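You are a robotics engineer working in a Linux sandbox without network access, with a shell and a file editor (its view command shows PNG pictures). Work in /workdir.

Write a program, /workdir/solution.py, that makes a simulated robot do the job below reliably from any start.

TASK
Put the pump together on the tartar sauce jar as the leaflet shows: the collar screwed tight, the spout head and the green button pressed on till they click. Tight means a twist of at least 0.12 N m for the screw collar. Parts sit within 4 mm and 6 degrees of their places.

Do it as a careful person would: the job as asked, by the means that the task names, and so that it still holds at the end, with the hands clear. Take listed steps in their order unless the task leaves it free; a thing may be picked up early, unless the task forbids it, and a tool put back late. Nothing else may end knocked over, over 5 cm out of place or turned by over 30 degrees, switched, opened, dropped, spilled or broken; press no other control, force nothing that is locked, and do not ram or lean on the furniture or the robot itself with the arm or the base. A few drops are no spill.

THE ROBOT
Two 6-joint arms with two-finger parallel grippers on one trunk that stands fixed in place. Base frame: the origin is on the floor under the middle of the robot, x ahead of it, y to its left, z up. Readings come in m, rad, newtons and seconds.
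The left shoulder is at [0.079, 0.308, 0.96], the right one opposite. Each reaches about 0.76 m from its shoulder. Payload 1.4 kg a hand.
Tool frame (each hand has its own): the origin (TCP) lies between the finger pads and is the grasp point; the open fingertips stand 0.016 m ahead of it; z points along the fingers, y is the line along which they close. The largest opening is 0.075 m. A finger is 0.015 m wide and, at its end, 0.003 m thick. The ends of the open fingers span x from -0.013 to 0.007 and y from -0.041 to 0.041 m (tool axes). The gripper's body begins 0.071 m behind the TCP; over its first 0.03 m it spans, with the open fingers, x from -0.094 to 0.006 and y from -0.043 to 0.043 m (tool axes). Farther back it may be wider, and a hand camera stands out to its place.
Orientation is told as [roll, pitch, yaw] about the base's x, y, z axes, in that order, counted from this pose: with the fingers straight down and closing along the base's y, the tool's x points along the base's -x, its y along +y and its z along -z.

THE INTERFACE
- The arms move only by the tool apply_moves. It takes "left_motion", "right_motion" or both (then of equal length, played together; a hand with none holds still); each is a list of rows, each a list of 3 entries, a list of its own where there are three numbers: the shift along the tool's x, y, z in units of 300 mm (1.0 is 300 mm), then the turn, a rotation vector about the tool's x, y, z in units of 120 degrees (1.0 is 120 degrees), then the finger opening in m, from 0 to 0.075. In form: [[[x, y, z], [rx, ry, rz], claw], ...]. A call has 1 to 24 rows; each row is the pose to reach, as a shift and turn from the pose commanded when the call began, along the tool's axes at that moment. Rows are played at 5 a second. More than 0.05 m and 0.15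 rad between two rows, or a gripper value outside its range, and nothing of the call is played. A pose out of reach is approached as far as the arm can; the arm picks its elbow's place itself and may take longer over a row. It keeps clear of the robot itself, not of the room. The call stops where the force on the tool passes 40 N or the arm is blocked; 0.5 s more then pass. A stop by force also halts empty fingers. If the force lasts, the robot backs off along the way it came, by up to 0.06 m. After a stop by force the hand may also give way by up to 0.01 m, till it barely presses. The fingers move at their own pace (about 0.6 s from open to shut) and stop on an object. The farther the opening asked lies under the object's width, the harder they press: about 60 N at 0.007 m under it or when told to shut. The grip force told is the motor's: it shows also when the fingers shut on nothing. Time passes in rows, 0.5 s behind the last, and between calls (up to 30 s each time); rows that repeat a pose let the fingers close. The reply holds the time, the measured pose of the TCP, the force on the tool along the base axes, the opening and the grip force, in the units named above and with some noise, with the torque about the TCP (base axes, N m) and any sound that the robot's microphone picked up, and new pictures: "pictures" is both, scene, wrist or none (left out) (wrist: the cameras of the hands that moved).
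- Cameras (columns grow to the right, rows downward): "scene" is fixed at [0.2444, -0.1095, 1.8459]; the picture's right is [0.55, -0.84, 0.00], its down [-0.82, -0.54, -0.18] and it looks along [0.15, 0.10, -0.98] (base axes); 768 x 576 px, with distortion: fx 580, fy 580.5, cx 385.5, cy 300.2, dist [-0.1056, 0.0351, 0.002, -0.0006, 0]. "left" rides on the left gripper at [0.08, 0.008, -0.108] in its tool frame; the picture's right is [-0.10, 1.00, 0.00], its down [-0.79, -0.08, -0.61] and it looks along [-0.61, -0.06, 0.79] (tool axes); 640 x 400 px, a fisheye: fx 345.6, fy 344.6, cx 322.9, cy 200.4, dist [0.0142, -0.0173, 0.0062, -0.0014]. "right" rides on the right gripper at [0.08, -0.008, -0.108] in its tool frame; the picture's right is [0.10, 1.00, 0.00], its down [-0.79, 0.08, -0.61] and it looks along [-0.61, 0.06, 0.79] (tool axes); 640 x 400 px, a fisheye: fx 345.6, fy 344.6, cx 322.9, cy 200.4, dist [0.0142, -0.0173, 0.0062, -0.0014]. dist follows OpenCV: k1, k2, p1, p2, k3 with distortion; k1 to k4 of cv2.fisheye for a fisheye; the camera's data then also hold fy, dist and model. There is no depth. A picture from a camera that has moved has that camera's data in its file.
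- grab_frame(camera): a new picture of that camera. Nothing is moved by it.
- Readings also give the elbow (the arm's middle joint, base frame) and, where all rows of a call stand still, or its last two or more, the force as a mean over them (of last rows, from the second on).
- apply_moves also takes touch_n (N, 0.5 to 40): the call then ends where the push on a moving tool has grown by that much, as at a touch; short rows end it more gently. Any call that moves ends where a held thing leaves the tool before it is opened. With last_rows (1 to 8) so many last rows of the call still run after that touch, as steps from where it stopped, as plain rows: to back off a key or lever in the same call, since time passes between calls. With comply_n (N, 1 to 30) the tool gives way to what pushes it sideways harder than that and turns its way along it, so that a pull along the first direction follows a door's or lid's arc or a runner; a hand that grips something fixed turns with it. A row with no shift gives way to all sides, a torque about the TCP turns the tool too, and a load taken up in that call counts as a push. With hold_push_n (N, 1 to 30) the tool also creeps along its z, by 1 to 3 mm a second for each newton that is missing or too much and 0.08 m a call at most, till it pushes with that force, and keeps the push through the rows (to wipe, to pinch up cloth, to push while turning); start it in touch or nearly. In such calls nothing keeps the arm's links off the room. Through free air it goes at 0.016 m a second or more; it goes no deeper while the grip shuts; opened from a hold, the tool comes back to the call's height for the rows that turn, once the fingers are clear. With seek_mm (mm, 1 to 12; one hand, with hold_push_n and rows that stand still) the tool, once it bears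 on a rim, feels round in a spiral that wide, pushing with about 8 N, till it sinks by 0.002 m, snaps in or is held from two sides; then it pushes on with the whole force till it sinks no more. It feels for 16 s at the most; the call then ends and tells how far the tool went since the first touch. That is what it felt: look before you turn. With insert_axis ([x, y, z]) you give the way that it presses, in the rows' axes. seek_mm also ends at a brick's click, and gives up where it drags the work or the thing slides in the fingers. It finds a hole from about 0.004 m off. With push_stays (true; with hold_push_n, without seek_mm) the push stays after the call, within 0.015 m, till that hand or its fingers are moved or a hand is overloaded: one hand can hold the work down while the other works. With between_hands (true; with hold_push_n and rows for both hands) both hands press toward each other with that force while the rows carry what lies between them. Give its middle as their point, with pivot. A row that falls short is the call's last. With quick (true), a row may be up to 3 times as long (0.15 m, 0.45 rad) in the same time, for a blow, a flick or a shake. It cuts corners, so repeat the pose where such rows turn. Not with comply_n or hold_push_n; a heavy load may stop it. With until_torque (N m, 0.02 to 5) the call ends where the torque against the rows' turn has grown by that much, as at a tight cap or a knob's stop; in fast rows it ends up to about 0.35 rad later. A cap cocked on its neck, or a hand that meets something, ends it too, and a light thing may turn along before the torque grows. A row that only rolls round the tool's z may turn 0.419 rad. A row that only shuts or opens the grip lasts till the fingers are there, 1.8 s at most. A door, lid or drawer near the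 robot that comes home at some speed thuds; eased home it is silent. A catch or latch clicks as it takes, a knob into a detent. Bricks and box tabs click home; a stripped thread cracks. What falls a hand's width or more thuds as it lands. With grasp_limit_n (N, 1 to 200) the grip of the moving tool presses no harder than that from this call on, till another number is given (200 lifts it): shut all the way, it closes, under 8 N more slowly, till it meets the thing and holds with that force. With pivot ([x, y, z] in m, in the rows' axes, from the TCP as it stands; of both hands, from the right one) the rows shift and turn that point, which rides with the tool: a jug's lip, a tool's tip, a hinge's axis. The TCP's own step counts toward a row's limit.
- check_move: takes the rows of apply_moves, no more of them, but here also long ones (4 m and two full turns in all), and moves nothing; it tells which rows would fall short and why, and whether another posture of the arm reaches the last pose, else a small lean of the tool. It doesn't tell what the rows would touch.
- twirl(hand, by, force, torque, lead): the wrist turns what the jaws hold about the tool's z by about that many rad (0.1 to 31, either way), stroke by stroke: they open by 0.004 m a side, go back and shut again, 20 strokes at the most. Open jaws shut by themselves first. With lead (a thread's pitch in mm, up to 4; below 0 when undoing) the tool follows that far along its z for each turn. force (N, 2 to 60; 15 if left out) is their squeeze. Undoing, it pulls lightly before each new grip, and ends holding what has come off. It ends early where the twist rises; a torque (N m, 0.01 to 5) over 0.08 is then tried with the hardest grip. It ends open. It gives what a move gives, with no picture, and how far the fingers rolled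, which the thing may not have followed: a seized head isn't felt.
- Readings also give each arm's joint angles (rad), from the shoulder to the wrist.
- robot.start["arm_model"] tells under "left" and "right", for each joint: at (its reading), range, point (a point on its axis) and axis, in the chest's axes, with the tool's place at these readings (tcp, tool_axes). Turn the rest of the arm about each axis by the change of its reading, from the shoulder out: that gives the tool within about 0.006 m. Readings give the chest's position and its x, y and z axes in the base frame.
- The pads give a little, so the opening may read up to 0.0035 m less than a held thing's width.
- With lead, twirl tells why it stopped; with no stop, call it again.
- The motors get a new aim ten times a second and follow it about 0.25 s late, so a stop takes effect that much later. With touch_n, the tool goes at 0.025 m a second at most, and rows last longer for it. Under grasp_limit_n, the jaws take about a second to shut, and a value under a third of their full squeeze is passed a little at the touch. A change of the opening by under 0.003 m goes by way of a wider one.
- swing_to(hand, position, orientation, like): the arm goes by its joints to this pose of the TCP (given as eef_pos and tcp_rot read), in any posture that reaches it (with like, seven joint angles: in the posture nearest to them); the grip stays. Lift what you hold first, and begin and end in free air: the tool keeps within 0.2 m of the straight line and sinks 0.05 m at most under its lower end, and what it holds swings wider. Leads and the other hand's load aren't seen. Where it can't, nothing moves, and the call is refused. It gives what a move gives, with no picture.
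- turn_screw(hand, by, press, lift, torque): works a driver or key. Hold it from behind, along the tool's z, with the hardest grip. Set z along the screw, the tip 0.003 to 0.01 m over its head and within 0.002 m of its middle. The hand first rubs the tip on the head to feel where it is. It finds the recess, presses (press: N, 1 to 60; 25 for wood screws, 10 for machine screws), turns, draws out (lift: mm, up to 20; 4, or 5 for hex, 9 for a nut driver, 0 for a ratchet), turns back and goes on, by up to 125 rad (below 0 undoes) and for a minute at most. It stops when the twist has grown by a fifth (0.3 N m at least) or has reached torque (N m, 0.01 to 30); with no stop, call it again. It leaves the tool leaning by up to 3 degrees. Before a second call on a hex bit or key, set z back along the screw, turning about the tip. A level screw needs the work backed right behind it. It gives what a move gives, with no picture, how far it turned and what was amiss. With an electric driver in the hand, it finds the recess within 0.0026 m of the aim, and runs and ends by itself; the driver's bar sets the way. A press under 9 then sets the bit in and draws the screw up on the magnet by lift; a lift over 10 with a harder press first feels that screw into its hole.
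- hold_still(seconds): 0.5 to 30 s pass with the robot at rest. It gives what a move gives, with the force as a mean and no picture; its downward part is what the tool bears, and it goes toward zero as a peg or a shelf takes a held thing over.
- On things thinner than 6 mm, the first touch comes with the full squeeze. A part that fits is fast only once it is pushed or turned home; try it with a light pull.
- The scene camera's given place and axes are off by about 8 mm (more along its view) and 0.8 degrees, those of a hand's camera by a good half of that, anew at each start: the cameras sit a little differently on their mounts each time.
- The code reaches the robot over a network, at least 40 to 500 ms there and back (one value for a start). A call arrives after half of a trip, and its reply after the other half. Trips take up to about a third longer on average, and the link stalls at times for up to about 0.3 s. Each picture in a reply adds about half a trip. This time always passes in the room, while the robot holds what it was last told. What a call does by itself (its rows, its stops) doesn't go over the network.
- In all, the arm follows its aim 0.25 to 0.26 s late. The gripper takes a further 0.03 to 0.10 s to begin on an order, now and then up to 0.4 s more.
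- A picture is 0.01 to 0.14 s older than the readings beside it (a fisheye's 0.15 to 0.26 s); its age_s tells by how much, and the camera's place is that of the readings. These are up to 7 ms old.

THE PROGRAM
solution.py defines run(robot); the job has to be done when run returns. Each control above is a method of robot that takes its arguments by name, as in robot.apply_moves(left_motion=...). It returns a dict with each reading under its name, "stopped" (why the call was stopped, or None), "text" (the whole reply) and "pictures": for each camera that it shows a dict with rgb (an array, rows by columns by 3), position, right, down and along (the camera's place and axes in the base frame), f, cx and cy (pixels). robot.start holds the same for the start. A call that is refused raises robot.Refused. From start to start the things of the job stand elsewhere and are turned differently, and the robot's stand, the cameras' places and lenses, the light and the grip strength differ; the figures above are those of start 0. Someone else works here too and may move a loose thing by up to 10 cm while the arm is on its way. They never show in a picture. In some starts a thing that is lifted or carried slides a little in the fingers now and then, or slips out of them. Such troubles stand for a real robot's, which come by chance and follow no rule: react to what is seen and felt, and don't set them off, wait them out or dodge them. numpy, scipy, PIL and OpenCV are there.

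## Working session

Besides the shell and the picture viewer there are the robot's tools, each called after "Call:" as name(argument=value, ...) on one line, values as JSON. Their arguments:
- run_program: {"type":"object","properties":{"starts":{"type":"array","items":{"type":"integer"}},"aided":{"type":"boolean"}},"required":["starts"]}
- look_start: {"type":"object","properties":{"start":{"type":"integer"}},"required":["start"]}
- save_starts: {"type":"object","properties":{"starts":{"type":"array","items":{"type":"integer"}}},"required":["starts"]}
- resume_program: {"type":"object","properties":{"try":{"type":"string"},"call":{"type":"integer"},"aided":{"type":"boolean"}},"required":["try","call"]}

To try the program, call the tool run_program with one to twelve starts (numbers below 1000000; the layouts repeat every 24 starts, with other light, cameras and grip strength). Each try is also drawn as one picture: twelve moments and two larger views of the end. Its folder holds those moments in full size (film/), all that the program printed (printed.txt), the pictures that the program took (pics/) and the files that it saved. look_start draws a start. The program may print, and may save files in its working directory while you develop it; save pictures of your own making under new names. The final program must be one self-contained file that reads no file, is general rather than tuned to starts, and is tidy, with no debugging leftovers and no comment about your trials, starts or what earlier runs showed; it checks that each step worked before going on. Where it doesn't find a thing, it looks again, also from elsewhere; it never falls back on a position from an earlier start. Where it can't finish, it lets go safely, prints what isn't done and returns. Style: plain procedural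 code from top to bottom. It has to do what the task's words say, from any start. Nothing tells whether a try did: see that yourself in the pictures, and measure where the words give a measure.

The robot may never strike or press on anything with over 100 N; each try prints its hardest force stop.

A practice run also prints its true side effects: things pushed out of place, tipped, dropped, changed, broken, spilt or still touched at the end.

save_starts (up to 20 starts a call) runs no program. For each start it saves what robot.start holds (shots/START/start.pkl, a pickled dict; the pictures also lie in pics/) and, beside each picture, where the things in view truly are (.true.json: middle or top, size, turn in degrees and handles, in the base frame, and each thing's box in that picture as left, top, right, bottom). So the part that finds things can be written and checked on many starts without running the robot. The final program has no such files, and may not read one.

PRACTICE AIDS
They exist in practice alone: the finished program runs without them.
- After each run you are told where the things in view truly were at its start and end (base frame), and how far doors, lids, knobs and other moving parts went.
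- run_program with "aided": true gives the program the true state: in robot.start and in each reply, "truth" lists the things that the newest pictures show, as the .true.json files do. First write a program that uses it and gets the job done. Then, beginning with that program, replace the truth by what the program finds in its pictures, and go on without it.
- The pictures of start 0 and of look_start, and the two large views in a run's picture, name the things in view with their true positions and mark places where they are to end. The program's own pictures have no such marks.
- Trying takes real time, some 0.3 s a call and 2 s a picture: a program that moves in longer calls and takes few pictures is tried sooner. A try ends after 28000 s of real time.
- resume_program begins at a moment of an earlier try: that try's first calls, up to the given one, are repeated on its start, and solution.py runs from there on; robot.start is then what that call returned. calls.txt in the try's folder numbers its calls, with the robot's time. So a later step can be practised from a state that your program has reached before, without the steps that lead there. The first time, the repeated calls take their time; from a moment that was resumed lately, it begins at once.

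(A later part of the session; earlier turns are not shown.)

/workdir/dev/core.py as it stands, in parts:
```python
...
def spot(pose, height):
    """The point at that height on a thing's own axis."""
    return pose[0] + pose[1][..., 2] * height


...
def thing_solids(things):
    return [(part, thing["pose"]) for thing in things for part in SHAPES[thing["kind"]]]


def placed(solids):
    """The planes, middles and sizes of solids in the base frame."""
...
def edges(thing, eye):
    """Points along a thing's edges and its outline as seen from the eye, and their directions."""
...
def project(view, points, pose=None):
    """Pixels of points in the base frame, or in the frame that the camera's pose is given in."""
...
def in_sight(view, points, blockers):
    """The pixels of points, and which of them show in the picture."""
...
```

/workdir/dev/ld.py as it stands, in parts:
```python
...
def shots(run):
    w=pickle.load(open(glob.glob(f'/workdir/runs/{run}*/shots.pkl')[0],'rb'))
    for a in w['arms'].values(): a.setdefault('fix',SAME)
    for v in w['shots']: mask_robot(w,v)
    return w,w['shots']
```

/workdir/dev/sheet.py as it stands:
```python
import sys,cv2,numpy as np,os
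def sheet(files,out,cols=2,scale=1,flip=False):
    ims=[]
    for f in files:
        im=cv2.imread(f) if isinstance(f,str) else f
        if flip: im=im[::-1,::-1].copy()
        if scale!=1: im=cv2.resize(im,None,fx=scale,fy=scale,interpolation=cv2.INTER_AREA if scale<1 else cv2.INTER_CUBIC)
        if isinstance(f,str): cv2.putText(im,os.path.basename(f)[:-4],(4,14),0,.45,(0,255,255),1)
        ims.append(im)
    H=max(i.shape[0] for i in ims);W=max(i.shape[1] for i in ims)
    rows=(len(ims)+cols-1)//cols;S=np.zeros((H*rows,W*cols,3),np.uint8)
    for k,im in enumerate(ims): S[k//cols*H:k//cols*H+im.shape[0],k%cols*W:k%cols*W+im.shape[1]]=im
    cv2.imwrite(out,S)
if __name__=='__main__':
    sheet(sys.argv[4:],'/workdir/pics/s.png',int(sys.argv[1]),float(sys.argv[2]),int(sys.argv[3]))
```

```bash
cd /workdir; for s in 4 5 10; do echo "== $s"; grep -v nudge runs/019_start$s/notes.txt | grep -v '^  look' | grep -E 'lowered barrel|dipped barrel|SETBACK|FETCH|touched barrel|SEAT|gripped barrel|grip barrel' | cut -c1-170 | head -48; done
```

```text
== 4
FETCH lid 1.419 left shift inf
SEAT lid 0.3782 [ -0.36   0.23   1.11 -10.75  11.67  -8.85] height 118.6141
grip barrel [0.3 inf] [45. 23.]
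FETCH barrel 0.3002 left shift inf
gripped barrel 0.0295 [  0.91   0.57  -0.59  -3.06 -10.77  -1.26] F [ 0.2 -0.9  1.8]
dipped barrel [-1.48 -0.16 -4.3   5.72 -1.73 -5.1 ] F [-5.1  1.1  1.9]
dipped barrel [-1.36 -1.14 -9.11  6.59 30.03 -1.38] F [-2.6  1.7 -1.1]
  lowered barrel 111.9221 [-0.63  0.2   2.12 -2.26 -2.08 -1.4 ] F [ 4.  -1.   1.6] [  3.17 -23.97   7.71 -13.62  13.16 -10.19]
  lowered barrel 109.0372 [-0.7   0.99  6.48 -3.29 -7.61  3.66] F [ 2.7 -1.7  4.3] [ -2.69 -12.43  14.4  -24.41 -10.17   7.96]
  lowered barrel 100.5166 [  6.02  -0.42  14.38  -5.97 -31.92  -2.61] F [ 0.6 -0.8 10.5] [  1.2   29.69  36.23 -30.32   4.56  -5.69]
  lowered barrel 100.4006 [ 1.48  1.64 -3.41  0.33  3.41  6.29] F [ 4.3 -1.2  1.4] [  7.04 -23.95   4.72  19.18  12.49   8.61]
  lowered barrel 102.9936 [ 2.22  0.93  3.23 -1.78 -5.77  2.87] F [ 3.8 -2.2  3.3] [  6.21 -19.29  17.23 -22.57  -9.08  -8.36]
  lowered barrel 101.2189 [  2.25  -0.54  15.44  -9.4  -29.02  -3.97] F [0.9 0.4 7.4] [  1.28   9.48  27.16 -34.93   6.96  10.04]
  lowered barrel 100.9885 [-0.54  0.09  1.22 -4.9  -3.71 -1.13] F [-2.6  2.9 -1.9] [  1.54  20.53 -23.4   19.84   5.26   7.93]
  lowered barrel 108.2061 [ 0.51 -0.23 -0.5  -4.9  -1.28 -0.21] F [0.6 0.5 1.5] [  2.45  18.18   5.08 -12.34  15.45   8.04]
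  lowered barrel 102.7016 [  0.9   -0.18  13.18 -10.91 -18.76   1.96] F [ 1.3 -0.2  6.4] [  4.39   2.93  26.06 -35.68  12.34   5.37]
  lowered barrel 101.3447 [ 0.21  0.59  0.12 -1.21  0.24  3.04] F [-3.5  1.7 -2.7] [ -0.95  16.19 -18.62  16.81  13.35  -8.41]
  lowered barrel 107.4655 [ 0.48  0.19 -0.95  2.26  0.48  2.25] F [ 2.9 -1.5  1.7] [  2.37 -21.31   9.03 -15.05 -10.4   -9.42]
  lowered barrel 101.52 [  0.86   0.34  15.12  -9.59 -21.57   2.54] F [ 1.8 -2.3  6.5] [ -1.21   4.79  29.4  -39.63 -10.16  -8.88]
  lowered barrel 101.3891 [-0.09  0.05  0.95 -1.09 -2.79 -1.33] F [-3.2  2.7 -2.1] [  2.31  19.8  -21.01  18.14  11.59   9.24]
  lowered barrel 108.3354 [ 0.18 -0.5  -0.11  2.2  -2.8  -1.53] F [0.2 1.  1.3] [ -3.9   18.55   6.41 -12.54 -11.58   7.34]
  lowered barrel 103.2297 [  0.65   0.09  12.39  -6.95 -14.95  -0.12] F [ 1.6 -2.2  6.7] [ -1.23  -2.49  30.27 -37.56  -9.27  -6.23]
  lowered barrel 101.1735 [-0.6   0.31 -0.04 -0.31  0.62 -2.05] F [-3.2  1.1 -2.9] [ -0.85  19.24 -22.47  18.07  11.89   9.95]
  lowered barrel 107.1358 [-0.29  0.1   0.48  2.29  0.56 -0.45] F [ 2.7 -1.2  1.8] [ -2.17 -20.69  11.05 -17.6  -11.31   7.32]
  lowered barrel 102.6142 [  1.17  -0.29  14.28 -13.8  -26.49   2.3 ] F [ 0.1 -1.9  6.9] [ -1.03  12.2   15.62 -26.83  -9.87  -8.85]
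SETBACK the barrel doesn't slide down
grip barrel [0.34 2.01] [45. 23.]
FETCH barrel 0.3388 left shift inf
gripped barrel 0.0297 [ 0.38  0.44  0.62 -1.04 -5.15  6.25] F [-0.9  0.7  2.9]
dipped barrel [-0.52  1.67 -4.93 -0.73  5.25 -0.14] F [-3.7  1.1  3.4]
dipped barrel [ -1.08   0.01 -14.43   7.94  34.84   0.63] F [-2.4  2.  -3.5]
  lowered barrel 106.5081 [ 0.03  0.51 -0.07 -8.02  1.88  8.72] F [ 3.7 -1.4  1.9] [  6.76 -17.77   4.92  -6.51  19.95   8.04]
  lowered barrel 101.44 [  0.66  -0.14  14.96 -14.67 -22.96   5.  ] F [ 2.7 -1.6  8.7] [  4.2   11.23  21.54 -26.49  16.61 -12.09]
  lowered barrel 101.1289 [-1.59  1.99 -3.38  3.45  8.49 -1.03] F [-2.9  1.5 -2.1] [  5.28  17.   -24.42  21.88  17.58  13.35]
  lowered barrel 103.7508 [-0.78  1.87  2.6   0.57 -1.7   1.15] F [ 3.6 -2.1  2.6] [  4.32 -12.2    8.26 -13.71  14.41  11.91]
  lowered barrel 101.3506 [  0.09   1.81  14.62  -7.65 -21.64   2.47] F [ 0.9 -0.2  7.7] [  3.88  16.9   21.62 -32.22 -12.29  10.44]
  lowered barrel 101.3378 [-0.73  0.27 -0.95  1.5   2.75  2.1 ] F [-3.6  1.8 -3. ] [ -2.64  15.86 -20.61  18.96 -10.15 -10.84]
  lowered barrel 106.3921 [-1.3  -0.07  0.02  3.33  5.69  0.44] F [ 2.9 -2.   1.6] [  1.8  -21.27  16.94 -20.68  14.79 -10.76]
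  lowered barrel 101.4109 [  0.36   0.14  14.95  -8.1  -20.67  -2.67] F [ 1.7 -1.2  9. ] [ -3.07   6.06  33.96 -40.1   -9.93  -6.29]
  lowered barrel 101.1148 [-1.1   0.57 -0.54  2.19  1.71  1.61] F [-4.1  2.  -2.1] [  0.88  17.21 -23.08  18.27  12.17   6.75]
  lowered barrel 106.5752 [-0.68  0.94 -0.48  2.48 -0.67  1.44] F [ 3.6 -2.2  2.9] [ -2.83 -13.91   5.31 -12.91 -10.85  -9.68]
  lowered barrel 101.0963 [  0.58   0.85  15.14  -8.45 -22.35  -3.53] F [ 1.6 -1.4  8.1] [  2.12  11.8   26.26 -35.67  -9.42  -3.88]
  lowered barrel 101.0058 [-0.7   0.7   0.12  3.05 -1.1  -3.  ] F [-2.7  1.7 -3.3] [  0.83  19.63 -25.62  19.52 -10.58  10.  ]
  lowered barrel 107.1249 [-0.87  0.24 -1.33  1.09  2.57 -0.9 ] F [ 3.4 -2.4  3.4] [ -1.61 -14.86   3.4  -11.41  -7.62   8.33]
  lowered barrel 100.7963 [  3.3   -0.    14.64 -10.6  -28.64   1.23] F [ 0.7 -1.9  8.4] [ -1.07  11.27  21.88 -25.52   7.82   8.62]
  lowered barrel 100.7 [-0.83  0.71  0.79 -1.78  1.04 -0.15] F [-2.1  1.9 -3. ] [  2.98  12.63 -24.65  16.98  14.92   9.82]
  lowered barrel 107.4865 [ 0.09  0.46 -0.41 -1.69  1.27  0.05] F [0.8 0.3 1.2] [  3.37  12.24   3.82 -10.35  15.08  10.19]
  lowered barrel 102.073 [ 0.06  0.25 -2.12  1.55  5.8   1.04] F [ 3.8 -1.5  1.5] [  2.59 -20.91   7.65 -11.8   13.7    8.36]
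== 5
FETCH lid 1.0777 left shift inf
SEAT lid 0.5051 [-0.5  -0.48  1.64 -0.53  1.96 -8.34] height 119.1435
grip barrel [0.56  inf] [60. 30.]
FETCH barrel 0.5613 left shift inf
gripped barrel 0.0304 [-0.51 -0.08 -0.99  1.93  0.1  -7.06] F [-0.4  0.1  2.6]
dipped barrel [ -1.79   0.25 -10.96   5.04  18.46   0.44] F [-1.3  0.4  0. ]
  lowered barrel 110.9133 [-0.78  0.53  0.2  -1.62  3.65 -2.34] F [ 3.7 -1.6  1.6] [  3.09 -26.91  12.19 -18.41  13.92  -7.14]
  lowered barrel 106.1132 [  2.41   0.51   9.82  -6.63 -19.12   0.27] F [ 2.6 -2.5  3.9] [  1.48  -7.83  17.3  -20.81   4.75  11.72]
  lowered barrel 100.9082 [ 2.87  2.56  1.89 -2.35 -3.66  6.06] F [-0.4  1.8 -2.5] [  8.7   -6.37 -13.64  10.2   11.32  11.28]
  lowered barrel 108.8028 [ 0.87  2.42 -1.32  1.4   2.04  7.71] F [ 1.4 -1.4  0.9] [  8.24  -6.95   9.58 -15.67   9.2    6.98]
  lowered barrel 102.4789 [  4.21   1.96  13.46 -10.24 -25.36  -0.26] F [ 1.7 -1.4  5.1] [  8.37  -0.38  17.03 -19.84  -6.66  -1.1 ]
  lowered barrel 101.1661 [-0.11  0.34  0.43 -3.98  0.13  2.72] F [-3.1  3.2 -2.4] [  7.11  14.07 -19.6   11.66  12.79   8.44]
  lowered barrel 107.592 [-0.62  1.09 -0.31 -0.71  3.92  7.93] F [-1.  -0.1  0.8] [  6.85  11.64  12.58 -20.74   9.68 -13.24]
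  lowered barrel 102.2786 [  4.5    0.67  13.99  -9.94 -26.97  -2.38] F [ 2.1 -0.2  4.7] [  7.13  -0.87  21.83 -22.6   -8.55  -2.22]
  lowered barrel 101.5141 [ 1.12  2.3   0.27 -3.14 -0.09  4.82] F [-2.4  3.3 -1.8] [ 11.85  15.75 -22.01  13.06  14.14   9.41]
  lowered barrel 107.7886 [-0.18  1.71 -1.2   0.49  1.69  3.57] F [0.3 0.2 1.4] [  9.81  16.06   4.95 -14.61  11.74   7.71]
  lowered barrel 101.5857 [  4.59   1.1   15.01  -7.25 -24.92  -1.69] F [ 0.4 -2.2  5.3] [  8.92  -5.31  28.66 -29.76 -10.04  -1.62]
  lowered barrel 101.6556 [ 0.52  0.11  0.27  1.91 -1.34 -5.12] F [-3.4  3.6 -2.8] [  7.01  13.3  -18.81  12.26  12.24  13.55]
  lowered barrel 107.9207 [ 0.79  0.54  0.16  1.57 -2.75  1.32] F [ 4.  -2.2  1.5] [ -3.67 -25.64   7.34 -13.5    8.35   9.96]
  lowered barrel 103.0843 [  3.46   0.37  13.15  -6.98 -23.03  -6.64] F [ 2.4 -1.2  5.1] [  6.95  -3.66  20.38 -22.22  -7.39  -0.38]
  lowered barrel 100.386 [ 2.73 -1.13  3.88 -7.3  -3.89  1.36] F [ 1.4 -0.1 -1.2] [  9.73 -28.4   -3.78   5.67  15.55   9.16]
  lowered barrel 110.2648 [ 2.33 -0.02  4.47 -3.13 -4.32  1.93] F [ 3.3 -1.9  1.4] [  8.64 -28.58  24.92 -23.87  12.99  -8.62]
  lowered barrel 109.7345 [  1.36   1.36   6.21  -5.72 -14.     2.23] F [ 1.4 -0.7  0.8] [  7.34  -7.95  10.46 -15.57  -8.78   8.9 ]
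  lowered barrel 100.9435 [ 1.01  1.38 -0.46 -0.06 -2.71  0.34] F [-0.5  0.5  1.4] [-1.71 16.53  6.08 -8.97 -5.55 -6.15]
SETBACK the barrel doesn't slide down
grip barrel [0.57 2.35] [75. 30.]
FETCH barrel 0.5652 left shift inf
gripped barrel 0.0297 [  0.48  -2.26   0.26 -12.87  -6.92  -4.84] F [ 3.4 -0.5  0.4]
dipped barrel [ -0.02   2.38 -15.74  14.36  20.86   3.31] F [-2.6  0.9  0. ]
  lowered barrel 106.5098 [ 0.47  1.34 -2.23  2.06  5.64  2.58] F [ 4.6 -1.3  1.8] [  9.9  -28.07  15.9  -22.39   9.23  10.62]
  lowered barrel 99.2786 [ 0.22  0.96 -2.18  2.03  5.79  0.9 ] F [ 3.2 -2.2  1. ] [  8.68 -31.69  17.83 -22.76   9.7   -7.46]
  lowered barrel 82.0948 [ 1.49  0.37  2.09 -3.22 -4.25  2.81] F [ 3.6 -1.9  1.3] [  8.29 -24.48  17.97 -21.26   7.54   7.95]
  lowered barrel 69.1833 [ 0.71  0.67  0.47 -0.44  0.95  1.77] F [0.3 0.3 1. ] [  9.19   8.38  21.5  -23.83  -4.25  -6.36]
  lowered barrel 54.6517 [ 0.98  0.84 -1.89 -1.15 -2.69  4.48] F [1.4 0.2 1.2] [  8.52  10.64   8.69 -10.2    8.25   5.61]
  lowered barrel 37.7657 [ 0.89  0.58  0.62 -2.35 -6.16  4.95] F [0.1 1.  0.1] [ 7.19 16.7   4.61 -7.32 -6.04 -7.49]
  lowered barrel 23.381 [ 0.88  0.68  0.39 -0.5  -1.18  4.55] F [-0.4  0.1  0.1] [ -2.55  13.24  10.25 -11.15  -5.72  -6.7 ]
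  lowered barrel 8.7685 [ 1.19 -0.18  2.14 -2.3  -5.18  4.78] F [0.5 0.9 0.5] [  5.73  17.55  10.25 -10.67  -7.26  -8.21]
touched barrel [ 0.98  0.23  1.08  1.13 -1.55  3.63] F [-0.7  0.5  3.3]
SEAT barrel 0.3024 [  0.74   0.56   4.05   1.77 -13.89   0.01] height 36.0493
FETCH ball inf left shift inf
SETBACK there is no way to take the ball to its place
FETCH ball inf left shift inf
SETBACK there is no way to take the ball to its place
FETCH ball inf left shift inf
SETBACK there is no way to take the ball to its place
== 10
FETCH lid 1.5804 left shift inf
SEAT lid 0.4425 [ 1.73 -0.34  0.02 -3.79  3.35 12.4 ] height 117.5246
grip barrel [0.43  inf] [60. 23.]
FETCH barrel 0.432 left shift inf
gripped barrel 0.0295 [ -0.63  -1.68   0.12  -1.98 -19.07   4.81] F [-1.  -0.5  2.3]
dipped barrel [ -2.74   0.94 -17.29  17.32  35.68  -0.08] F [-2.4  0.7 -1.1]
  lowered barrel 102.6722 [-1.3  -0.03  1.07 -1.18 -0.76  1.6 ] F [ 3.6 -2.   3.1] [  0.61 -16.8    7.84 -20.58   5.8  -12.61]
  lowered barrel 98.7418 [  3.66   0.06  14.52  -9.34 -29.6   -3.81] F [ 2.3 -1.3  6.1] [ -2.56   6.91  21.13 -27.57 -11.72  -4.25]
  lowered barrel 98.4057 [ 0.08  1.31 -3.36  0.76  8.91  3.72] F [ 3.9 -1.6  2.1] [  4.88 -28.17  10.67 -20.12  17.87  12.75]
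  lowered barrel 101.0443 [-0.06  1.12  2.95 -1.68  0.26  5.24] F [ 3.6 -1.6  3.2] [  4.14 -22.18  20.14 -30.67  14.42 -13.  ]
  lowered barrel 98.9914 [  4.39  -0.27  14.29 -12.19 -28.71   2.08] F [ 1.5 -0.9  6.5] [  3.05   2.21  27.72 -31.93 -11.36  -9.12]
  lowered barrel 98.8589 [-0.63  1.94 -2.54  2.14  1.05  3.87] F [-2.7  2.  -3.2] [  3.56  19.23 -22.86  13.09  12.5   10.73]
  lowered barrel 102.3217 [ 0.77  1.23  1.18  3.39 -0.58  1.7 ] F [ 1.5 -0.4  6.1] [  2.83  16.7   23.38 -31.53 -10.25  -9.46]
  lowered barrel 98.5052 [  3.93   1.91  15.24  -9.6  -30.82   4.43] F [ 0.4 -0.1  6.8] [ -1.     8.3   26.39 -35.52 -13.22  11.9 ]
  lowered barrel 98.6818 [ 0.26  1.88 -1.79 -1.98  3.56  2.8 ] F [-2.4  3.  -3. ] [  7.34  16.83 -21.48  12.93  17.32  11.71]
  lowered barrel 102.8954 [ 0.92  1.42  0.98 -2.45 -0.67  3.71] F [ 3.2 -1.5  2. ] [  7.48 -20.51  19.86 -28.62  15.91  10.22]
  lowered barrel 98.8764 [  6.61   0.72  14.8  -12.75 -36.94   3.63] F [ 0.9 -0.8  6.5] [  6.01   9.31  23.23 -24.11   7.84  -6.08]
  lowered barrel 99.1159 [ 0.03  1.43 -3.12  4.26  3.53 -2.72] F [-0.1  1.2 -1.8] [  5.52 -22.67 -24.44  16.03  14.28  15.54]
  lowered barrel 102.0003 [ 0.03  0.63 -4.8   2.98  4.27  0.6 ] F [ 3.8 -1.7  0.9] [ -2.68 -26.19   7.98 -16.85  -8.63  12.56]
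  lowered barrel 92.2018 [ 0.18  0.11 -0.14  0.64  3.79  0.94] F [ 3.6 -1.4  0.8] [  4.02 -28.82  21.01 -27.8   14.14  -9.88]
  lowered barrel 77.0654 [ 0.25  0.9  -1.33 -2.67 -2.49  1.89] F [ 2.3 -3.5 -0.3] [ -0.94 -20.06   3.7  -12.91  -6.83  11.91]
  lowered barrel 60.7326 [-0.78  0.42  0.82 -1.24  1.87  1.34] F [-0.7  0.   1. ] [  3.84  18.25  10.84 -22.65  12.75  -9.92]
  lowered barrel 46.5542 [-0.13  0.16 -0.21 -1.68 -0.38 -0.86] F [ 0.2 -0.2  1.9] [ -1.34  18.84   6.01 -16.74  -5.28  12.67]
  lowered barrel 31.3438 [ 0.04 -1.46  0.24 -2.91 -0.11 -2.14] F [-0.7 -0.2  0.2] [  1.55  16.7    8.82 -17.1   13.88  -9.57]
SETBACK the barrel doesn't slide down
grip barrel [0.42 2.35] [75. 23.]
FETCH barrel 0.422 left shift inf
gripped barrel 0.0307 [  0.38  -0.4    0.28 -11.54  -5.58 -19.4 ] F [-1.8  0.6  1.1]
dipped barrel [-1.28  1.79 -5.78  9.89 12.65  1.23] F [-2.7  1.5  2.4]
dipped barrel [ -0.64   2.66 -12.55  24.04  56.22   4.11] F [-1.9  1.4 -0.3]
  lowered barrel 107.719 [-0.11  1.27 -1.84  2.33  7.22  2.03] F [ 4.9 -1.7  1.8] [  4.61 -32.36  18.71 -23.23  12.09  11.41]
  lowered barrel 100.8784 [  2.19   1.09  12.43  -7.82 -21.1    4.9 ] F [ 2.7 -1.4  6.3] [  3.12  -5.2   28.01 -33.27 -16.31   9.23]
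  lowered barrel 98.8184 [ 0.27  1.2  -0.97 -2.03  0.85  3.36] F [-4.   2.4 -3. ] [  5.53  19.29 -24.26  16.59  12.38   9.83]
  lowered barrel 103.8478 [-0.02  2.48 -0.1   0.63 -1.99  1.44] F [ 2.3 -1.1  0. ] [  5.33 -18.75   4.13 -14.53   9.78  -9.49]
  lowered barrel 98.7524 [  5.22   1.51  15.16  -9.98 -33.03   2.85] F [1.3 0.1 4.3] [  4.68   9.55  18.67 -21.87 -16.74  13.4 ]
  lowered barrel 99.0926 [-0.97  1.69  0.53 -1.86  1.55  0.94] F [ 0.1 -0.1 -2. ] [  6.05 -15.7  -25.65  13.21  13.69  12.11]
  lowered barrel 105.6239 [-0.33  1.78  0.66  0.16  0.88  2.77] F [0.8 0.3 2.1] [  5.35  20.23   8.39 -19.64  10.63  10.64]
  lowered barrel 101.2833 [  4.1    1.04  12.91  -7.48 -28.37  -2.85] F [ 0.6 -0.6  3.5] [  3.99   6.26  14.97 -20.88 -15.44  -3.28]
  lowered barrel 99.0123 [ 0.25  2.07  0.14 -1.4   2.41 -0.06] F [-1.9  1.4 -1.8] [  8.96   7.13 -23.17  12.09  16.29  15.26]
  lowered barrel 105.149 [ 0.08  1.88 -1.57  0.08  4.91  0.  ] F [ 3.7 -0.9  0.7] [  9.94 -19.82   6.49 -17.02  17.52  16.34]
  lowered barrel 98.579 [  6.68   0.88  14.92  -2.15 -37.13   7.43] F [ 2.2 -0.4  5.7] [  2.79   2.76  23.23 -23.23  -3.98  10.88]
  lowered barrel 99.0276 [-2.05  0.64 -6.93  9.24  6.18  1.15] F [ 3.7 -1.8  0.5] [  1.8  -22.58   4.65  24.42   6.56 -12.13]
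  lowered barrel 98.0933 [-1.47  0.79 -1.02  4.8   4.75 -1.45] F [ 2.7 -1.6  1. ] [ -5.13 -22.25   8.51 -22.14 -11.94  -9.45]
  lowered barrel 92.0745 [-0.87 -0.52 -1.48  4.2   1.93  2.24] F [ 3.6 -1.5  0.6] [  0.73 -23.58   7.92 -20.48   4.64   7.82]
  lowered barrel 75.5902 [-1.25  0.19 -1.45  2.1   1.1   0.47] F [ 4.  -1.9  0.5] [ -4.4  -20.7    1.38 -16.43 -12.66  -9.78]
  lowered barrel 59.1361 [-1.2  -0.24 -0.07  1.75  2.12 -0.47] F [-0.7  0.3  1.8] [ -4.82  17.72   6.29 -21.39 -11.65  -9.5 ]
  lowered barrel 44.0705 [-0.6  -0.48 -0.55  0.98  2.15 -2.97] F [ 0.3 -0.2  0.6] [ -3.93  15.04   6.61 -20.17   8.02  -6.74]
  lowered barrel 28.5163 [-1.38 -1.59  0.33  1.79  2.75 -5.49] F [0.2 0.4 2. ] [ -0.23  13.42  10.58 -25.36 -10.85   9.42]
```

```bash
cd /workdir; ls runs/019_start38/pics | head -60 | tr '\n' ' '; cat dev/ld.py; cat dev/ov.py | head -50
```

```text
000_left.json 000_left.png 000_right.json 000_right.png 000_scene.json 000_scene.png 003_left.json 003_left.png 003_right.json 003_right.png 005_left.json 005_left.png 005_right.json 005_right.png 006_left.json 006_left.png 006_right.json 006_right.png 008_left.json 008_left.png 008_right.json 008_right.png 009_left.json 009_left.png 009_right.json 009_right.png 011_left.json 011_left.png 011_right.json 011_right.png 012_left.json 012_left.png 012_right.json 012_right.png 014_left.json 014_left.png 014_right.json 014_right.png 015_left.json 015_left.png 015_right.json 015_right.png 017_left.json 017_left.png 017_right.json 017_right.png 020_left.json 020_left.png 030_left.json 030_left.png 030_right.json 030_right.png 043_left.json 043_left.png 043_right.json 043_right.png 049_left.json 049_left.png 049_right.json 049_right.png from data import *
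def shots(run):
    w=pickle.load(open(glob.glob(f'/workdir/runs/{run}*/shots.pkl')[0],'rb'))
    for a in w['arms'].values(): a.setdefault('fix',SAME)
    for v in w['shots']: mask_robot(w,v)
    return w,w['shots']
import sys,pickle
from core import *
from sheet import sheet
w,views,truth,start=pickle.load(open(sys.argv[1]+'/survey.pkl','rb'))
ims=[]
for v in views[:16]:
    im=v['rgb'][...,::-1].copy()
    for t in start['truth']:
        c=np.array(t['centre'])
        if ((c-v['pose'][0])@v['pose'][1])[2]<0: continue
        p=project(v,c)
        if np.abs(p).max()<2000: cv2.drawMarker(im,tuple(np.round(p).astype(int)),(0,0,255),cv2.MARKER_CROSS,9,1)
    im[v['clear']==0]//=2
    ims.append(im)
sheet(ims,'/workdir/pics/s.png',4,.7,1)
print(start['truth'][0])
```

```bash
cd /workdir/dev; cat sheet.py; cat > vw.py <<'E'
import sys
from ld import *
from sheet import sheet
run=sys.argv[1]; idx=[int(i) for i in sys.argv[2].split(',')]; kind=sys.argv[3]; h=float(sys.argv[4]); half=int(sys.argv[5]) if len(sys.argv)>5 else 90
draw=len(sys.argv)>6
w,vs=shots(run)
ims=[]
for i in idx:
    v=vs[i]; ts=[t for t in v.get('fitted',w['things']) if t['kind']==kind]
    t=ts[-1]
    p=project(v,spot(t['pose'],h)); 
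    S=4
    im=cv2.resize(v['rgb'][...,::-1],None,fx=S,fy=S,interpolation=cv2.INTER_CUBIC)
    if draw:
        for th in v.get('fitted',[]):
            if th['kind'] in sys.argv[6].split(','):
                pts,_=edges(th,v['pose'][0]); px,sh=in_sight(v,pts,placed(thing_solids(v['fitted'])+v['solids']))
                for q in px[sh]: cv2.circle(im,tuple(np.round((q+.5)*S-.5).astype(int)),2,(0,0,255),-1)
    im=cv2.copyMakeBorder(im,half*S,half*S,half*S,half*S,cv2.BORDER_CONSTANT)
    x,y=np.clip(np.round(p*S).astype(int),0,[640*S-1,400*S-1])
    ims.append(im[y:y+2*half*S,x:x+2*half*S].copy())
sheet(ims,'/workdir/pics/s.png',min(len(ims),3),540/(2*half*4),1)
E
timeout 100 python3 vw.py 019_start38 12,13,15,17,28,30 barrel 0.01 70
```

```text
import sys,cv2,numpy as np,os
def sheet(files,out,cols=2,scale=1,flip=False):
    ims=[]
    for f in files:
        im=cv2.imread(f) if isinstance(f,str) else f
        if flip: im=im[::-1,::-1].copy()
        if scale!=1: im=cv2.resize(im,None,fx=scale,fy=scale,interpolation=cv2.INTER_AREA if scale<1 else cv2.INTER_CUBIC)
        if isinstance(f,str): cv2.putText(im,os.path.basename(f)[:-4],(4,14),0,.45,(0,255,255),1)
        ims.append(im)
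    H=max(i.shape[0] for i in ims);W=max(i.shape[1] for i in ims)
    rows=(len(ims)+cols-1)//cols;S=np.zeros((H*rows,W*cols,3),np.uint8)
    for k,im in enumerate(ims): S[k//cols*H:k//cols*H+im.shape[0],k%cols*W:k%cols*W+im.shape[1]]=im
    cv2.imwrite(out,S)
if __name__=='__main__':
    sheet(sys.argv[4:],'/workdir/pics/s.png',int(sys.argv[1]),float(sys.argv[2]),int(sys.argv[3]))
```

View /workdir/pics/s.png

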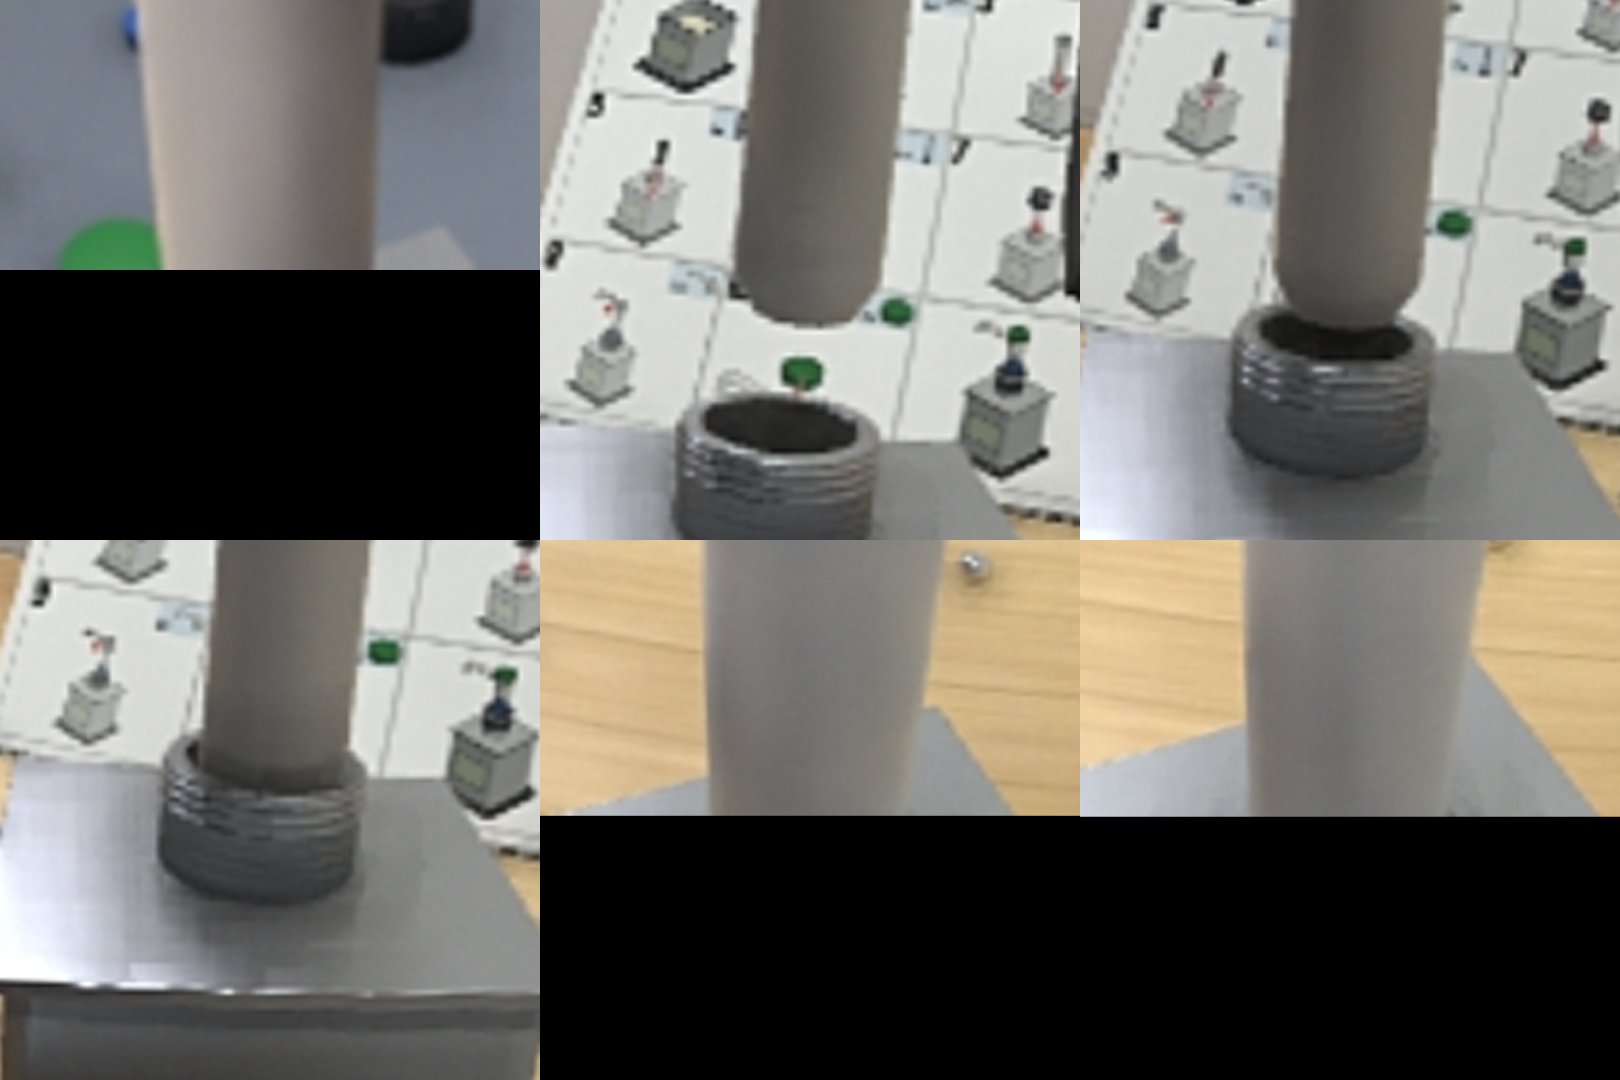

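```bash
cd /workdir; for s in 4 10 13 26; do echo "== $s"; grep -v nudge runs/016_start$s/notes.txt | awk '/barrel_taken/{f=1} f' | grep -v '^  look' | head -24 | sed -E "s/\('(jar|plunger|spring|collar|spout)'[^)]*\), ?//g" | cut -c1-200; done
```

```text
== 4
CHECKPOINT barrel_taken call 40 t 122.4 cpu 62.3332
travel left 5 spare 0.002 ends [35.   26.78] rows 14
watch right 1.6 0.35 0.28 2.8408
travel right 0 spare 0.01 ends [35. 35.] rows 8
measure barrel 0.28/215 [  0.09   2.46  -1.09  16.92 -11.68   0.27] jar 0.49/29 [ 0.23  0.42  0.03 -0.03  0.   -1.62] lid 0.36/171 [-0.15 -0.26  0.07  0.57 -0.44  2.11] left 0.00/0 [ 0.05 -0.32 -0.26 
   truth [('lid', [0.427, 0.123, 0.875], [0.858, 0.893], 0, -71.0), ('barrel', [0.429, 0.123, 0.976], [0.908, 1.043], 1, 86.0), ('plunger', [0.575, -0.06, 0.801], [0.748, 0.853], 0, -90.0)]
line up barrel 0 [ -2.37  -1.84 -10.02 -27.62  -4.11  -0.08] height 15.6104
  settled 2 [ -0.44  -0.64   1.52  -7.53   0.93 -31.88]
measure barrel 0.27/219 [-0.42  0.49 -0.13  0.19  8.02  0.08] jar 0.50/29 [ 0.06  0.02  0.   -0.01  0.01 -0.06] lid 0.33/167 [-0.03  0.04  0.01  0.06 -0.01  0.08] left 0.00/0 [-0.11 -0.29 -0.29 -0.85 
   truth [('lid', [0.427, 0.123, 0.875], [0.858, 0.893], 0, -71.0), ('barrel', [0.427, 0.124, 0.965], [0.897, 1.032], 1, 88.0), ('plunger', [0.575, -0.06, 0.801], [0.748, 0.853], 0, -90.0)]
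line up barrel 1 [-0.18 -1.25  0.07 -5.41 -2.67 -0.04] height 4.5011
dipped barrel [ -1.07   1.67 -12.57  17.93  27.81  -0.59] F [-0.7  0.4  0.3]
CHECKPOINT barrel_entered call 48 t 138.2 cpu 65.0523
lowered barrel [  1.99   0.1    8.21   1.67 -12.32   0.16] F [-0.4  0.3  2.3]
touched barrel [ 0.79  0.37  2.63  6.61 -4.48 -0.47] F [-2.2  1.2  3.4]
measure barrel 0.35/164 [ -0.14  -0.14  -0.27 -10.45   1.96   0.  ] jar 0.46/27 [ 0.57  0.29  0.02 -0.01  0.07 -1.36] lid 0.42/194 [-0.74  0.08  0.13  1.    0.14 -0.45] left 0.00/0 [ 0.11 -0.34 -0.38 
   truth [('lid', [0.425, 0.124, 0.875], [0.858, 0.893], 0, -71.0), ('barrel', [0.426, 0.124, 0.842], [0.775, 0.909], 0, 85.0), ('plunger', [0.575, -0.06, 0.801], [0.748, 0.853], 0, -90.0)]
SEAT barrel 0.3453 [ 1.39  0.14  2.36 -3.84 -2.52 -0.  ] height 34.3602
CHECKPOINT barrel_done call 53 t 149.7 cpu 66.2878
grip ball [0.66  inf] [60.  8.]
FETCH ball 0.6606 left shift inf
travel left 4 spare 0.0076 ends [21.63 35.  ] rows 17
sight ball left score 0.268 20 moved [ 0.46 -0.68  0.    0.02  0.02 -0.  ] view [-0.07  0.78 -0.78 -3.05 -7.78  8.7 ] [('spout board', 0.26, 90), ('jar', 0.38, 31)]
   truth [('ball', [0.355, 0.31, 0.747], [0.736, 0.758], 146, 106.0)]
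== 10
CHECKPOINT barrel_taken call 41 t 129.4 cpu 63.3805
travel right 0 spare 0.01 ends [35. 35.] rows 22
travel left 2 spare 0.002 ends [35.   26.92] rows 19
watch right 1.4 0.2 0.24 2.3766
travel right 0 spare 0.01 ends [35. 35.] rows 22
measure barrel 0.35/201 [  2.9    4.    -0.68  20.59 -23.06  -0.75] jar 0.25/37 [-0.23 -0.45 -0.16  0.21 -0.03  0.23] lid 0.42/180 [-0.02  0.19  0.17  1.07  0.2  -0.53] left 0.00/0 [-0.01 -0.28  0.08 
   truth [('lid', [0.446, 0.093, 0.875], [0.858, 0.893], 0, -84.0), ('barrel', [0.442, 0.095, 0.979], [0.911, 1.047], 2, 153.0), ('plunger', [0.521, -0.113, 0.801], [0.748, 0.853], 0, -88.0)]
line up barrel 0 [  1.96  -4.18 -13.42 -43.59   7.72   0.13] height 18.9862
  settled 2 [-0.43  0.97 -0.22 -1.1   7.11  1.03]
measure barrel 0.35/202 [-1.01 -1.36 -0.24 -1.66  5.78 -0.11] jar 0.25/37 [ 0.03 -0.04 -0.01  0.01  0.01  0.02] lid 0.43/176 [-0.02  0.17  0.01  0.06  0.02  0.02] left 0.00/0 [-0.02 -0.37 -0.   -1.46 
   truth [('lid', [0.446, 0.093, 0.875], [0.858, 0.893], 0, -84.0), ('barrel', [0.444, 0.091, 0.966], [0.899, 1.033], 1, 152.0), ('plunger', [0.521, -0.113, 0.801], [0.748, 0.853], 0, -88.0)]
line up barrel 1 [ 0.69  2.32 -0.07  0.88  1.26 -0.05] height 5.636
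  settled 3 [ -0.4   -0.32  -0.59 -12.48   8.51  47.11]
measure barrel 0.34/198 [-0.35  0.3   0.19  1.61  4.09  0.04] jar 0.25/37 [ 0.03 -0.03 -0.01  0.01  0.01 -0.  ] lid 0.41/176 [-0.04  0.09 -0.    0.07  0.04  0.15] left 0.00/0 [ 0.01 -0.31  0.16 -1.07 
   truth [('lid', [0.446, 0.093, 0.875], [0.858, 0.893], 0, -84.0), ('barrel', [0.445, 0.093, 0.967], [0.9, 1.035], 1, 150.0), ('plunger', [0.521, -0.113, 0.801], [0.748, 0.853], 0, -88.0)]
line up barrel 2 [ -0.09  -0.53  -0.67 -13.36   4.4   -0.04] height 6.2399
dipped barrel [ -1.57   0.96 -14.2   25.21  27.19  -1.11] F [-2.3  1.2 -1.2]
CHECKPOINT barrel_entered call 54 t 161.5 cpu 66.9398
lowered barrel [  43.47  -10.61   78.32  -57.53 -179.87   -4.33] F [-9.5  3.4 26. ]
touched barrel [  46.74  -12.26   86.98  -73.48 -211.54   -3.73] F [-5.5  2.8 17.1]
measure barrel 0.10/181 [ 0.36  0.06 -1.51 22.17 41.67  0.04] jar 0.30/40 [-0.78  0.39 -0.09 -0.04 -0.2  -1.22] lid 0.43/132 [ 0.77 -0.61  0.27  0.51 -0.28  0.38] left 0.00/0 [-0.08  0.12 -0.34  0.51 
   truth [('lid', [0.449, 0.091, 0.875], [0.858, 0.893], 0, -84.0), ('barrel', [0.449, 0.091, 0.842], [0.775, 0.909], 0, 160.0), ('plunger', [0.521, -0.113, 0.801], [0.748, 0.853], 0, -88.0)]
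SEAT barrel 0.1019 [  46.33  -11.59   85.47  -52.24 -169.56    5.18] height 117.4667
CHECKPOINT barrel_done call 59 t 173.8 cpu 68.3975
== 13
CHECKPOINT barrel_taken call 88 t 221.2 cpu 71.7853
travel left 2 spare 0.002 ends [35.   26.73] rows 12
watch right 0.6 0.2 0.24 2.7136
travel right 0 spare 0.01 ends [35. 35.] rows 3
measure barrel 0.30/191 [-0.62 -1.62 -3.8   0.4  12.82  0.04] jar 0.12/80 [ 0.18 -0.21  0.31  0.17 -0.12  0.19] lid 0.46/137 [ 0.18  0.03 -0.22 -0.8  -1.15  0.92] left 0.00/0 [-0.4   0.12 -0.61  2.31 
   truth [('lid', [0.436, 0.049, 0.875], [0.858, 0.893], 0, -144.0), ('barrel', [0.432, 0.049, 0.977], [0.91, 1.045], 1, -26.0), ('plunger', [0.575, -0.16, 0.801], [0.748, 0.853], 0, -90.0)]
line up barrel 0 [  4.77  -1.63 -13.2   -6.31 -39.92   0.3 ] height 18.8008
  settled 1 [-0.05  1.13 -1.31  7.15  4.62 24.6 ]
measure barrel 0.32/193 [ 0.12 -0.98 -0.71  1.72  1.11 -0.19] jar 0.10/86 [-0.   -0.02  0.02  0.01 -0.01  0.  ] lid 0.40/137 [ 0.03 -0.05  0.01 -0.02 -0.05  0.06] left 0.00/0 [-0.1   0.32 -0.58  1.47 
   truth [('lid', [0.436, 0.049, 0.875], [0.858, 0.893], 0, -144.0), ('barrel', [0.433, 0.047, 0.964], [0.897, 1.032], 2, -27.0), ('plunger', [0.575, -0.16, 0.801], [0.748, 0.853], 0, -90.0)]
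line up barrel 1 [1.25 2.52 0.09 9.25 1.53 0.01] height 4.7694
  settled 5 [  0.56   0.64  -0.7    5.38   2.74 -15.84]
measure barrel 0.34/194 [-0.57 -0.15 -0.96 -4.29  1.76 -0.19] jar 0.13/101 [-0.04 -0.02  0.    0.02 -0.02 -0.06] lid 0.44/138 [ 0.04  0.02  0.01 -0.04 -0.    0.1 ] left 0.00/0 [ 0.12 -0.6  -2.36  1.13
   truth [('lid', [0.436, 0.049, 0.875], [0.858, 0.893], 0, -144.0), ('barrel', [0.433, 0.048, 0.965], [0.897, 1.032], 1, -26.0), ('plunger', [0.575, -0.16, 0.801], [0.748, 0.853], 0, -90.0)]
line up barrel 2 [1.13 0.84 0.08 9.58 1.28 0.  ] height 4.7055
dipped barrel [ -2.78   0.85 -12.6    8.1   23.03   4.04] F [-1.1  1.  -0.4]
CHECKPOINT barrel_entered call 101 t 243.3 cpu 76.1278
lowered barrel [ 17.2  -24.64  67.04 -99.36 -90.79  -8.12] F [-5.9  6.  21.9]
touched barrel [  17.95  -25.52   68.81 -108.07 -105.23   -2.87] F [-1.9  2.7 14.7]
measure barrel 0.17/185 [-0.6   0.16  1.33 -7.89 19.79  0.09] jar 0.22/93 [-0.83  0.24  0.13  0.22 -0.27  0.82] lid 0.38/106 [ 0.91 -0.41 -0.2  -0.85  0.21 -1.96] left 0.00/0 [ 0.2   0.02 -0.13  0.31 
   truth [('lid', [0.438, 0.049, 0.875], [0.858, 0.893], 0, -145.0), ('barrel', [0.438, 0.045, 0.914], [0.845, 0.984], 6, -24.0), ('plunger', [0.575, -0.16, 0.801], [0.748, 0.853], 0, -90.0)]
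SEAT barrel 0.1669 [  16.43  -24.95   70.14 -116.11  -85.27    2.38] height 102.1372
CHECKPOINT barrel_done call 106 t 255.4 cpu 78.1689
grip ball [inf inf] [  0. -60.]
== 26
CHECKPOINT barrel_taken call 64 t 204.3 cpu 71.5747
travel left 3 spare 0.0008 ends [35.   26.96] rows 19
watch right 0.6 0.2 0.28 2.9924
travel right 1 spare 0.0083 ends [35. 35.] rows 21
measure barrel 0.36/201 [-0.25  0.02 -1.46  4.78  2.93  0.02] lid 0.44/160 [ 0.18  0.07  0.2   0.14 -0.05  0.87] jar 0.44/18 [-0.27 -0.06 -0.   -0.05 -0.09 -0.52] left 0.00/0 [ 0.08  0.07 -0.45  1.16 
   truth [('lid', [0.447, 0.063, 0.875], [0.858, 0.893], 0, -173.0), ('barrel', [0.446, 0.064, 0.976], [0.908, 1.043], 1, -33.0), ('plunger', [0.525, -0.11, 0.8], [0.748, 0.853], 0, -90.0)]
line up barrel 0 [  1.35  -2.78  -9.78 -19.79 -17.41  -0.1 ] height 15.3565
  settled 4 [ 0.23  0.35 -0.06  1.37  7.96 10.07]
measure barrel 0.37/204 [ 0.39  1.11 -0.18  5.91 -1.13  0.26] lid 0.44/163 [-0.   -0.01  0.01 -0.01  0.01  0.15] jar 0.44/18 [ 0.01 -0.02 -0.    0.    0.   -0.02] left 0.00/0 [-0.09  0.13 -0.18  0.75 
   truth [('lid', [0.447, 0.063, 0.875], [0.858, 0.893], 0, -173.0), ('barrel', [0.446, 0.063, 0.966], [0.899, 1.034], 2, -33.0), ('plunger', [0.525, -0.11, 0.8], [0.748, 0.853], 0, -90.0)]
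line up barrel 1 [-0.08 -0.83 -0.01 -4.2   9.    0.05] height 5.5878
dipped barrel [ -2.1    1.82 -13.31  14.88  18.4   -3.67] F [-2.1  0.9 -0.4]
CHECKPOINT barrel_entered call 74 t 230.0 cpu 74.6887
lowered barrel [  15.91  -23.85   65.45 -114.12  -77.19    4.79] F [-6.4  6.7 23.1]
touched barrel [  17.73  -25.43   67.91 -127.56  -94.1    14.44] F [-2.2  4.1 12.7]
measure barrel 0.03/239 [ -0.44  -0.07   1.44  31.97 -29.67   0.01] lid 0.36/122 [ 0.92 -0.6   0.18  0.06  0.17 -4.  ] jar 0.37/24 [-0.63  0.48 -0.07 -0.12 -0.21  0.05] left 0.00/0 [-0.06  0.16 -0.16 
   truth [('lid', [0.449, 0.062, 0.875], [0.858, 0.893], 0, -175.0), ('barrel', [0.449, 0.062, 0.842], [0.775, 0.909], 0, -24.0), ('plunger', [0.525, -0.11, 0.8], [0.748, 0.853], 0, -90.0)]
SEAT barrel 0.0254 [  16.37  -24.9    69.35  -95.13 -124.46   -0.45] height 101.3476
CHECKPOINT barrel_done call 79 t 243.2 cpu 76.0334
grip ball [inf inf] [  0. -60.]
FETCH ball inf left shift inf
SETBACK there is no way to take the ball to its place
grip ball [inf inf] [  0. -60.]
FETCH ball inf left shift inf
```

```bash
cd /workdir; ls runs/019_start4 runs/019_start5 runs/019_start10 | grep cp; grep -E 'CHECKPOINT' runs/019_start4/notes.txt; sed -n '330,345p' runs/019_start38/texts.txt | cut -c1-250; cat dev/t_e4.py | head -30
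```

```text
cp106_barrel_taken.pkl
cp12_jar.pkl
cp12_survey.pkl
cp132_barrel_entered.pkl
cp172_barrel_taken.pkl
cp181_barrel_entered.pkl
cp19_lid_taken.pkl
cp41_lid_entered.pkl
cp45_lid_done.pkl
cp54_barrel_taken.pkl
cp63_barrel_entered.pkl
cp101_barrel_taken.pkl
cp117_barrel_entered.pkl
cp12_jar.pkl
cp12_survey.pkl
cp159_barrel_taken.pkl
cp166_barrel_entered.pkl
cp19_lid_taken.pkl
cp28_lid_entered.pkl
cp32_lid_done.pkl
cp39_barrel_taken.pkl
cp58_barrel_entered.pkl
cp109_barrel_done.pkl
cp12_jar.pkl
cp12_survey.pkl
cp19_lid_taken.pkl
cp29_lid_entered.pkl
cp33_lid_done.pkl
cp40_barrel_taken.pkl
cp47_barrel_entered.pkl
cp90_barrel_taken.pkl
cp97_barrel_entered.pkl
CHECKPOINT survey call 12 t 35.1 cpu 52.2756
CHECKPOINT jar call 12 t 35.1 cpu 52.9701
CHECKPOINT lid_taken call 19 t 78.7 cpu 54.2886
CHECKPOINT lid_entered call 28 t 97.3 cpu 56.3357
CHECKPOINT lid_done call 32 t 103.6 cpu 57.2871
CHECKPOINT barrel_taken call 39 t 120.1 cpu 58.6019
CHECKPOINT barrel_entered call 58 t 152.9 cpu 66.5562
CHECKPOINT barrel_taken call 101 t 231.0 cpu 76.263
CHECKPOINT barrel_entered call 117 t 263.2 cpu 81.6405
CHECKPOINT barrel_taken call 159 t 339.8 cpu 90.1581
CHECKPOINT barrel_entered call 166 t 359.8 cpu 93.2796
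330 apply_moves 722.0 {'until_torque': 0.2} [15] right joints allow a turn about the tool's z of: [1.396, -2.793]
331 apply_moves 723.4 {} [2] right joints allow a turn about the tool's z of: [1.396, -2.793]
332 apply_moves 727.8 {} [18] right joints allow a turn about the tool's z of: [3.142, -1.047]
333 apply_moves 730.4 {'grasp_limit_n': 15} [2] right joints allow a turn about the tool's z of: [3.142, -1.047]
334 apply_moves 734.2 {'until_torque': 0.2, 'pictures': 'wrist'} [15] right joints allow a turn about the tool's z of: [1.396, -2.793]
335 apply_moves 735.7 {} [2] right joints allow a turn about the tool's z of: [1.396, -2.793]
336 apply_moves 739.9 {} [17] right joints allow a turn about the tool's z of: [3.142, -1.047]
337 apply_moves 742.6 {'grasp_limit_n': 15} [2] right joints allow a turn about the tool's z of: [3.142, -1.047]
338 apply_moves 744.5 {'until_torque': 0.2} [15] right joints allow a turn about the tool's z of: [2.793, -1.396] | stopped in row 4 (right hand): the torque grew by the amount asked; the commanded pose is now the measured one
339 apply_moves 745.9 {} [2] right joints allow a turn about the tool's z of: [2.793, -1.396]
340 apply_moves 748.8 {} [10] right joints allow a turn about the tool's z of: [2.793, -1.396]
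341 apply_moves 753.6 {} [18] left joints allow a turn about the tool's z of: [2.094, -2.269]
342 apply_moves 754.6 {'pictures': 'wrist'} [1, 1] left joints allow a turn about the tool's z of: [2.094, -2.269] | right joints allow a turn about the tool's z of: [2.793, -1.396]
343 apply_moves 762.2 {} [21] right joints allow a turn about the tool's z of: [2.793, -1.396]
344 swing_to 763.2 {} [] 
345 apply_moves 768.4 {} [14] right joints allow a turn about the tool's z of: [1.047, -3.142]
def state(world, arm, tag):
    note(tag, "t", world["reply"]["t"], "q", arm["q"] * 1e3, "trail", (arm["aim"] - arm["q"]) * 1e3, "z", tool_pose(arm)[0][2] * 1e3, "F", arm["force"])
def wiggle(world, arm, tag, j=1):
    for step in (-.09, .07, -.07, .07):
        command(world, {arm["name"]: list(np.linspace(arm["aim"], arm["aim"] + np.eye(6)[j] * step, 6)[1:])}); state(world, arm, tag + str(step))
def run(robot):
    watchdog(900, 300)
    world = resume(robot, "016_start5/cp19_lid_taken")
    arm = world["arms"]["left"]; thing = arm["held"]; watcher = other_arm(world, arm)
    kind, rise = thing["kind"], rise_for(world, thing)
    hover(world, arm, hold_pose(arm, plan_place(world, arm, seat_pose(world, kind), rise)), rise)
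    state(world, arm, "hover")
    wiggle(world, arm, "A")
    watch(world, watcher, mouth_pose(world, thing)[0] + UP * .005, drop=rise + .01)
    wiggle(world, arm, "B")
    go_straight(world, arm, hold_pose(arm, nudge(mouth_pose(world, thing), np.array([.006, 0, .004, 0, 0, 0]))), .008); state(world, arm, "over")
    for k in range(8):
        command(world, {arm["name"]: [arm["aim"] + np.eye(6)[1] * .006] * 2}); state(world, arm, "small")
    r = command(world, {arm["name"]: list(np.linspace(arm["aim"], arm["aim"] + np.eye(6)[1] * .04, 6)[1:])}); state(world, arm, "push")
    note(r["text"])
    r = command(world, {arm["name"]: [arm["aim"]] * 5}); state(world, arm, "wait")
    command(world, {arm["name"]: list(np.linspace(arm["aim"], arm["aim"] - np.eye(6)[1] * .12, 6)[1:])}); state(world, arm, "up")
    wiggle(world, arm, "C")
    for k in range(12):
        command(world, {arm["name"]: [arm["aim"] - np.eye(6)[1] * .005] * 2}); state(world, arm, "smallup")
    wiggle(world, arm, "D")
```

```bash
cd /workdir/dev; timeout 100 python3 vw.py 019_start38 42,43,44,45,52,53 spring 0.03 90 spring,barrel
```

```text
(no output)
```

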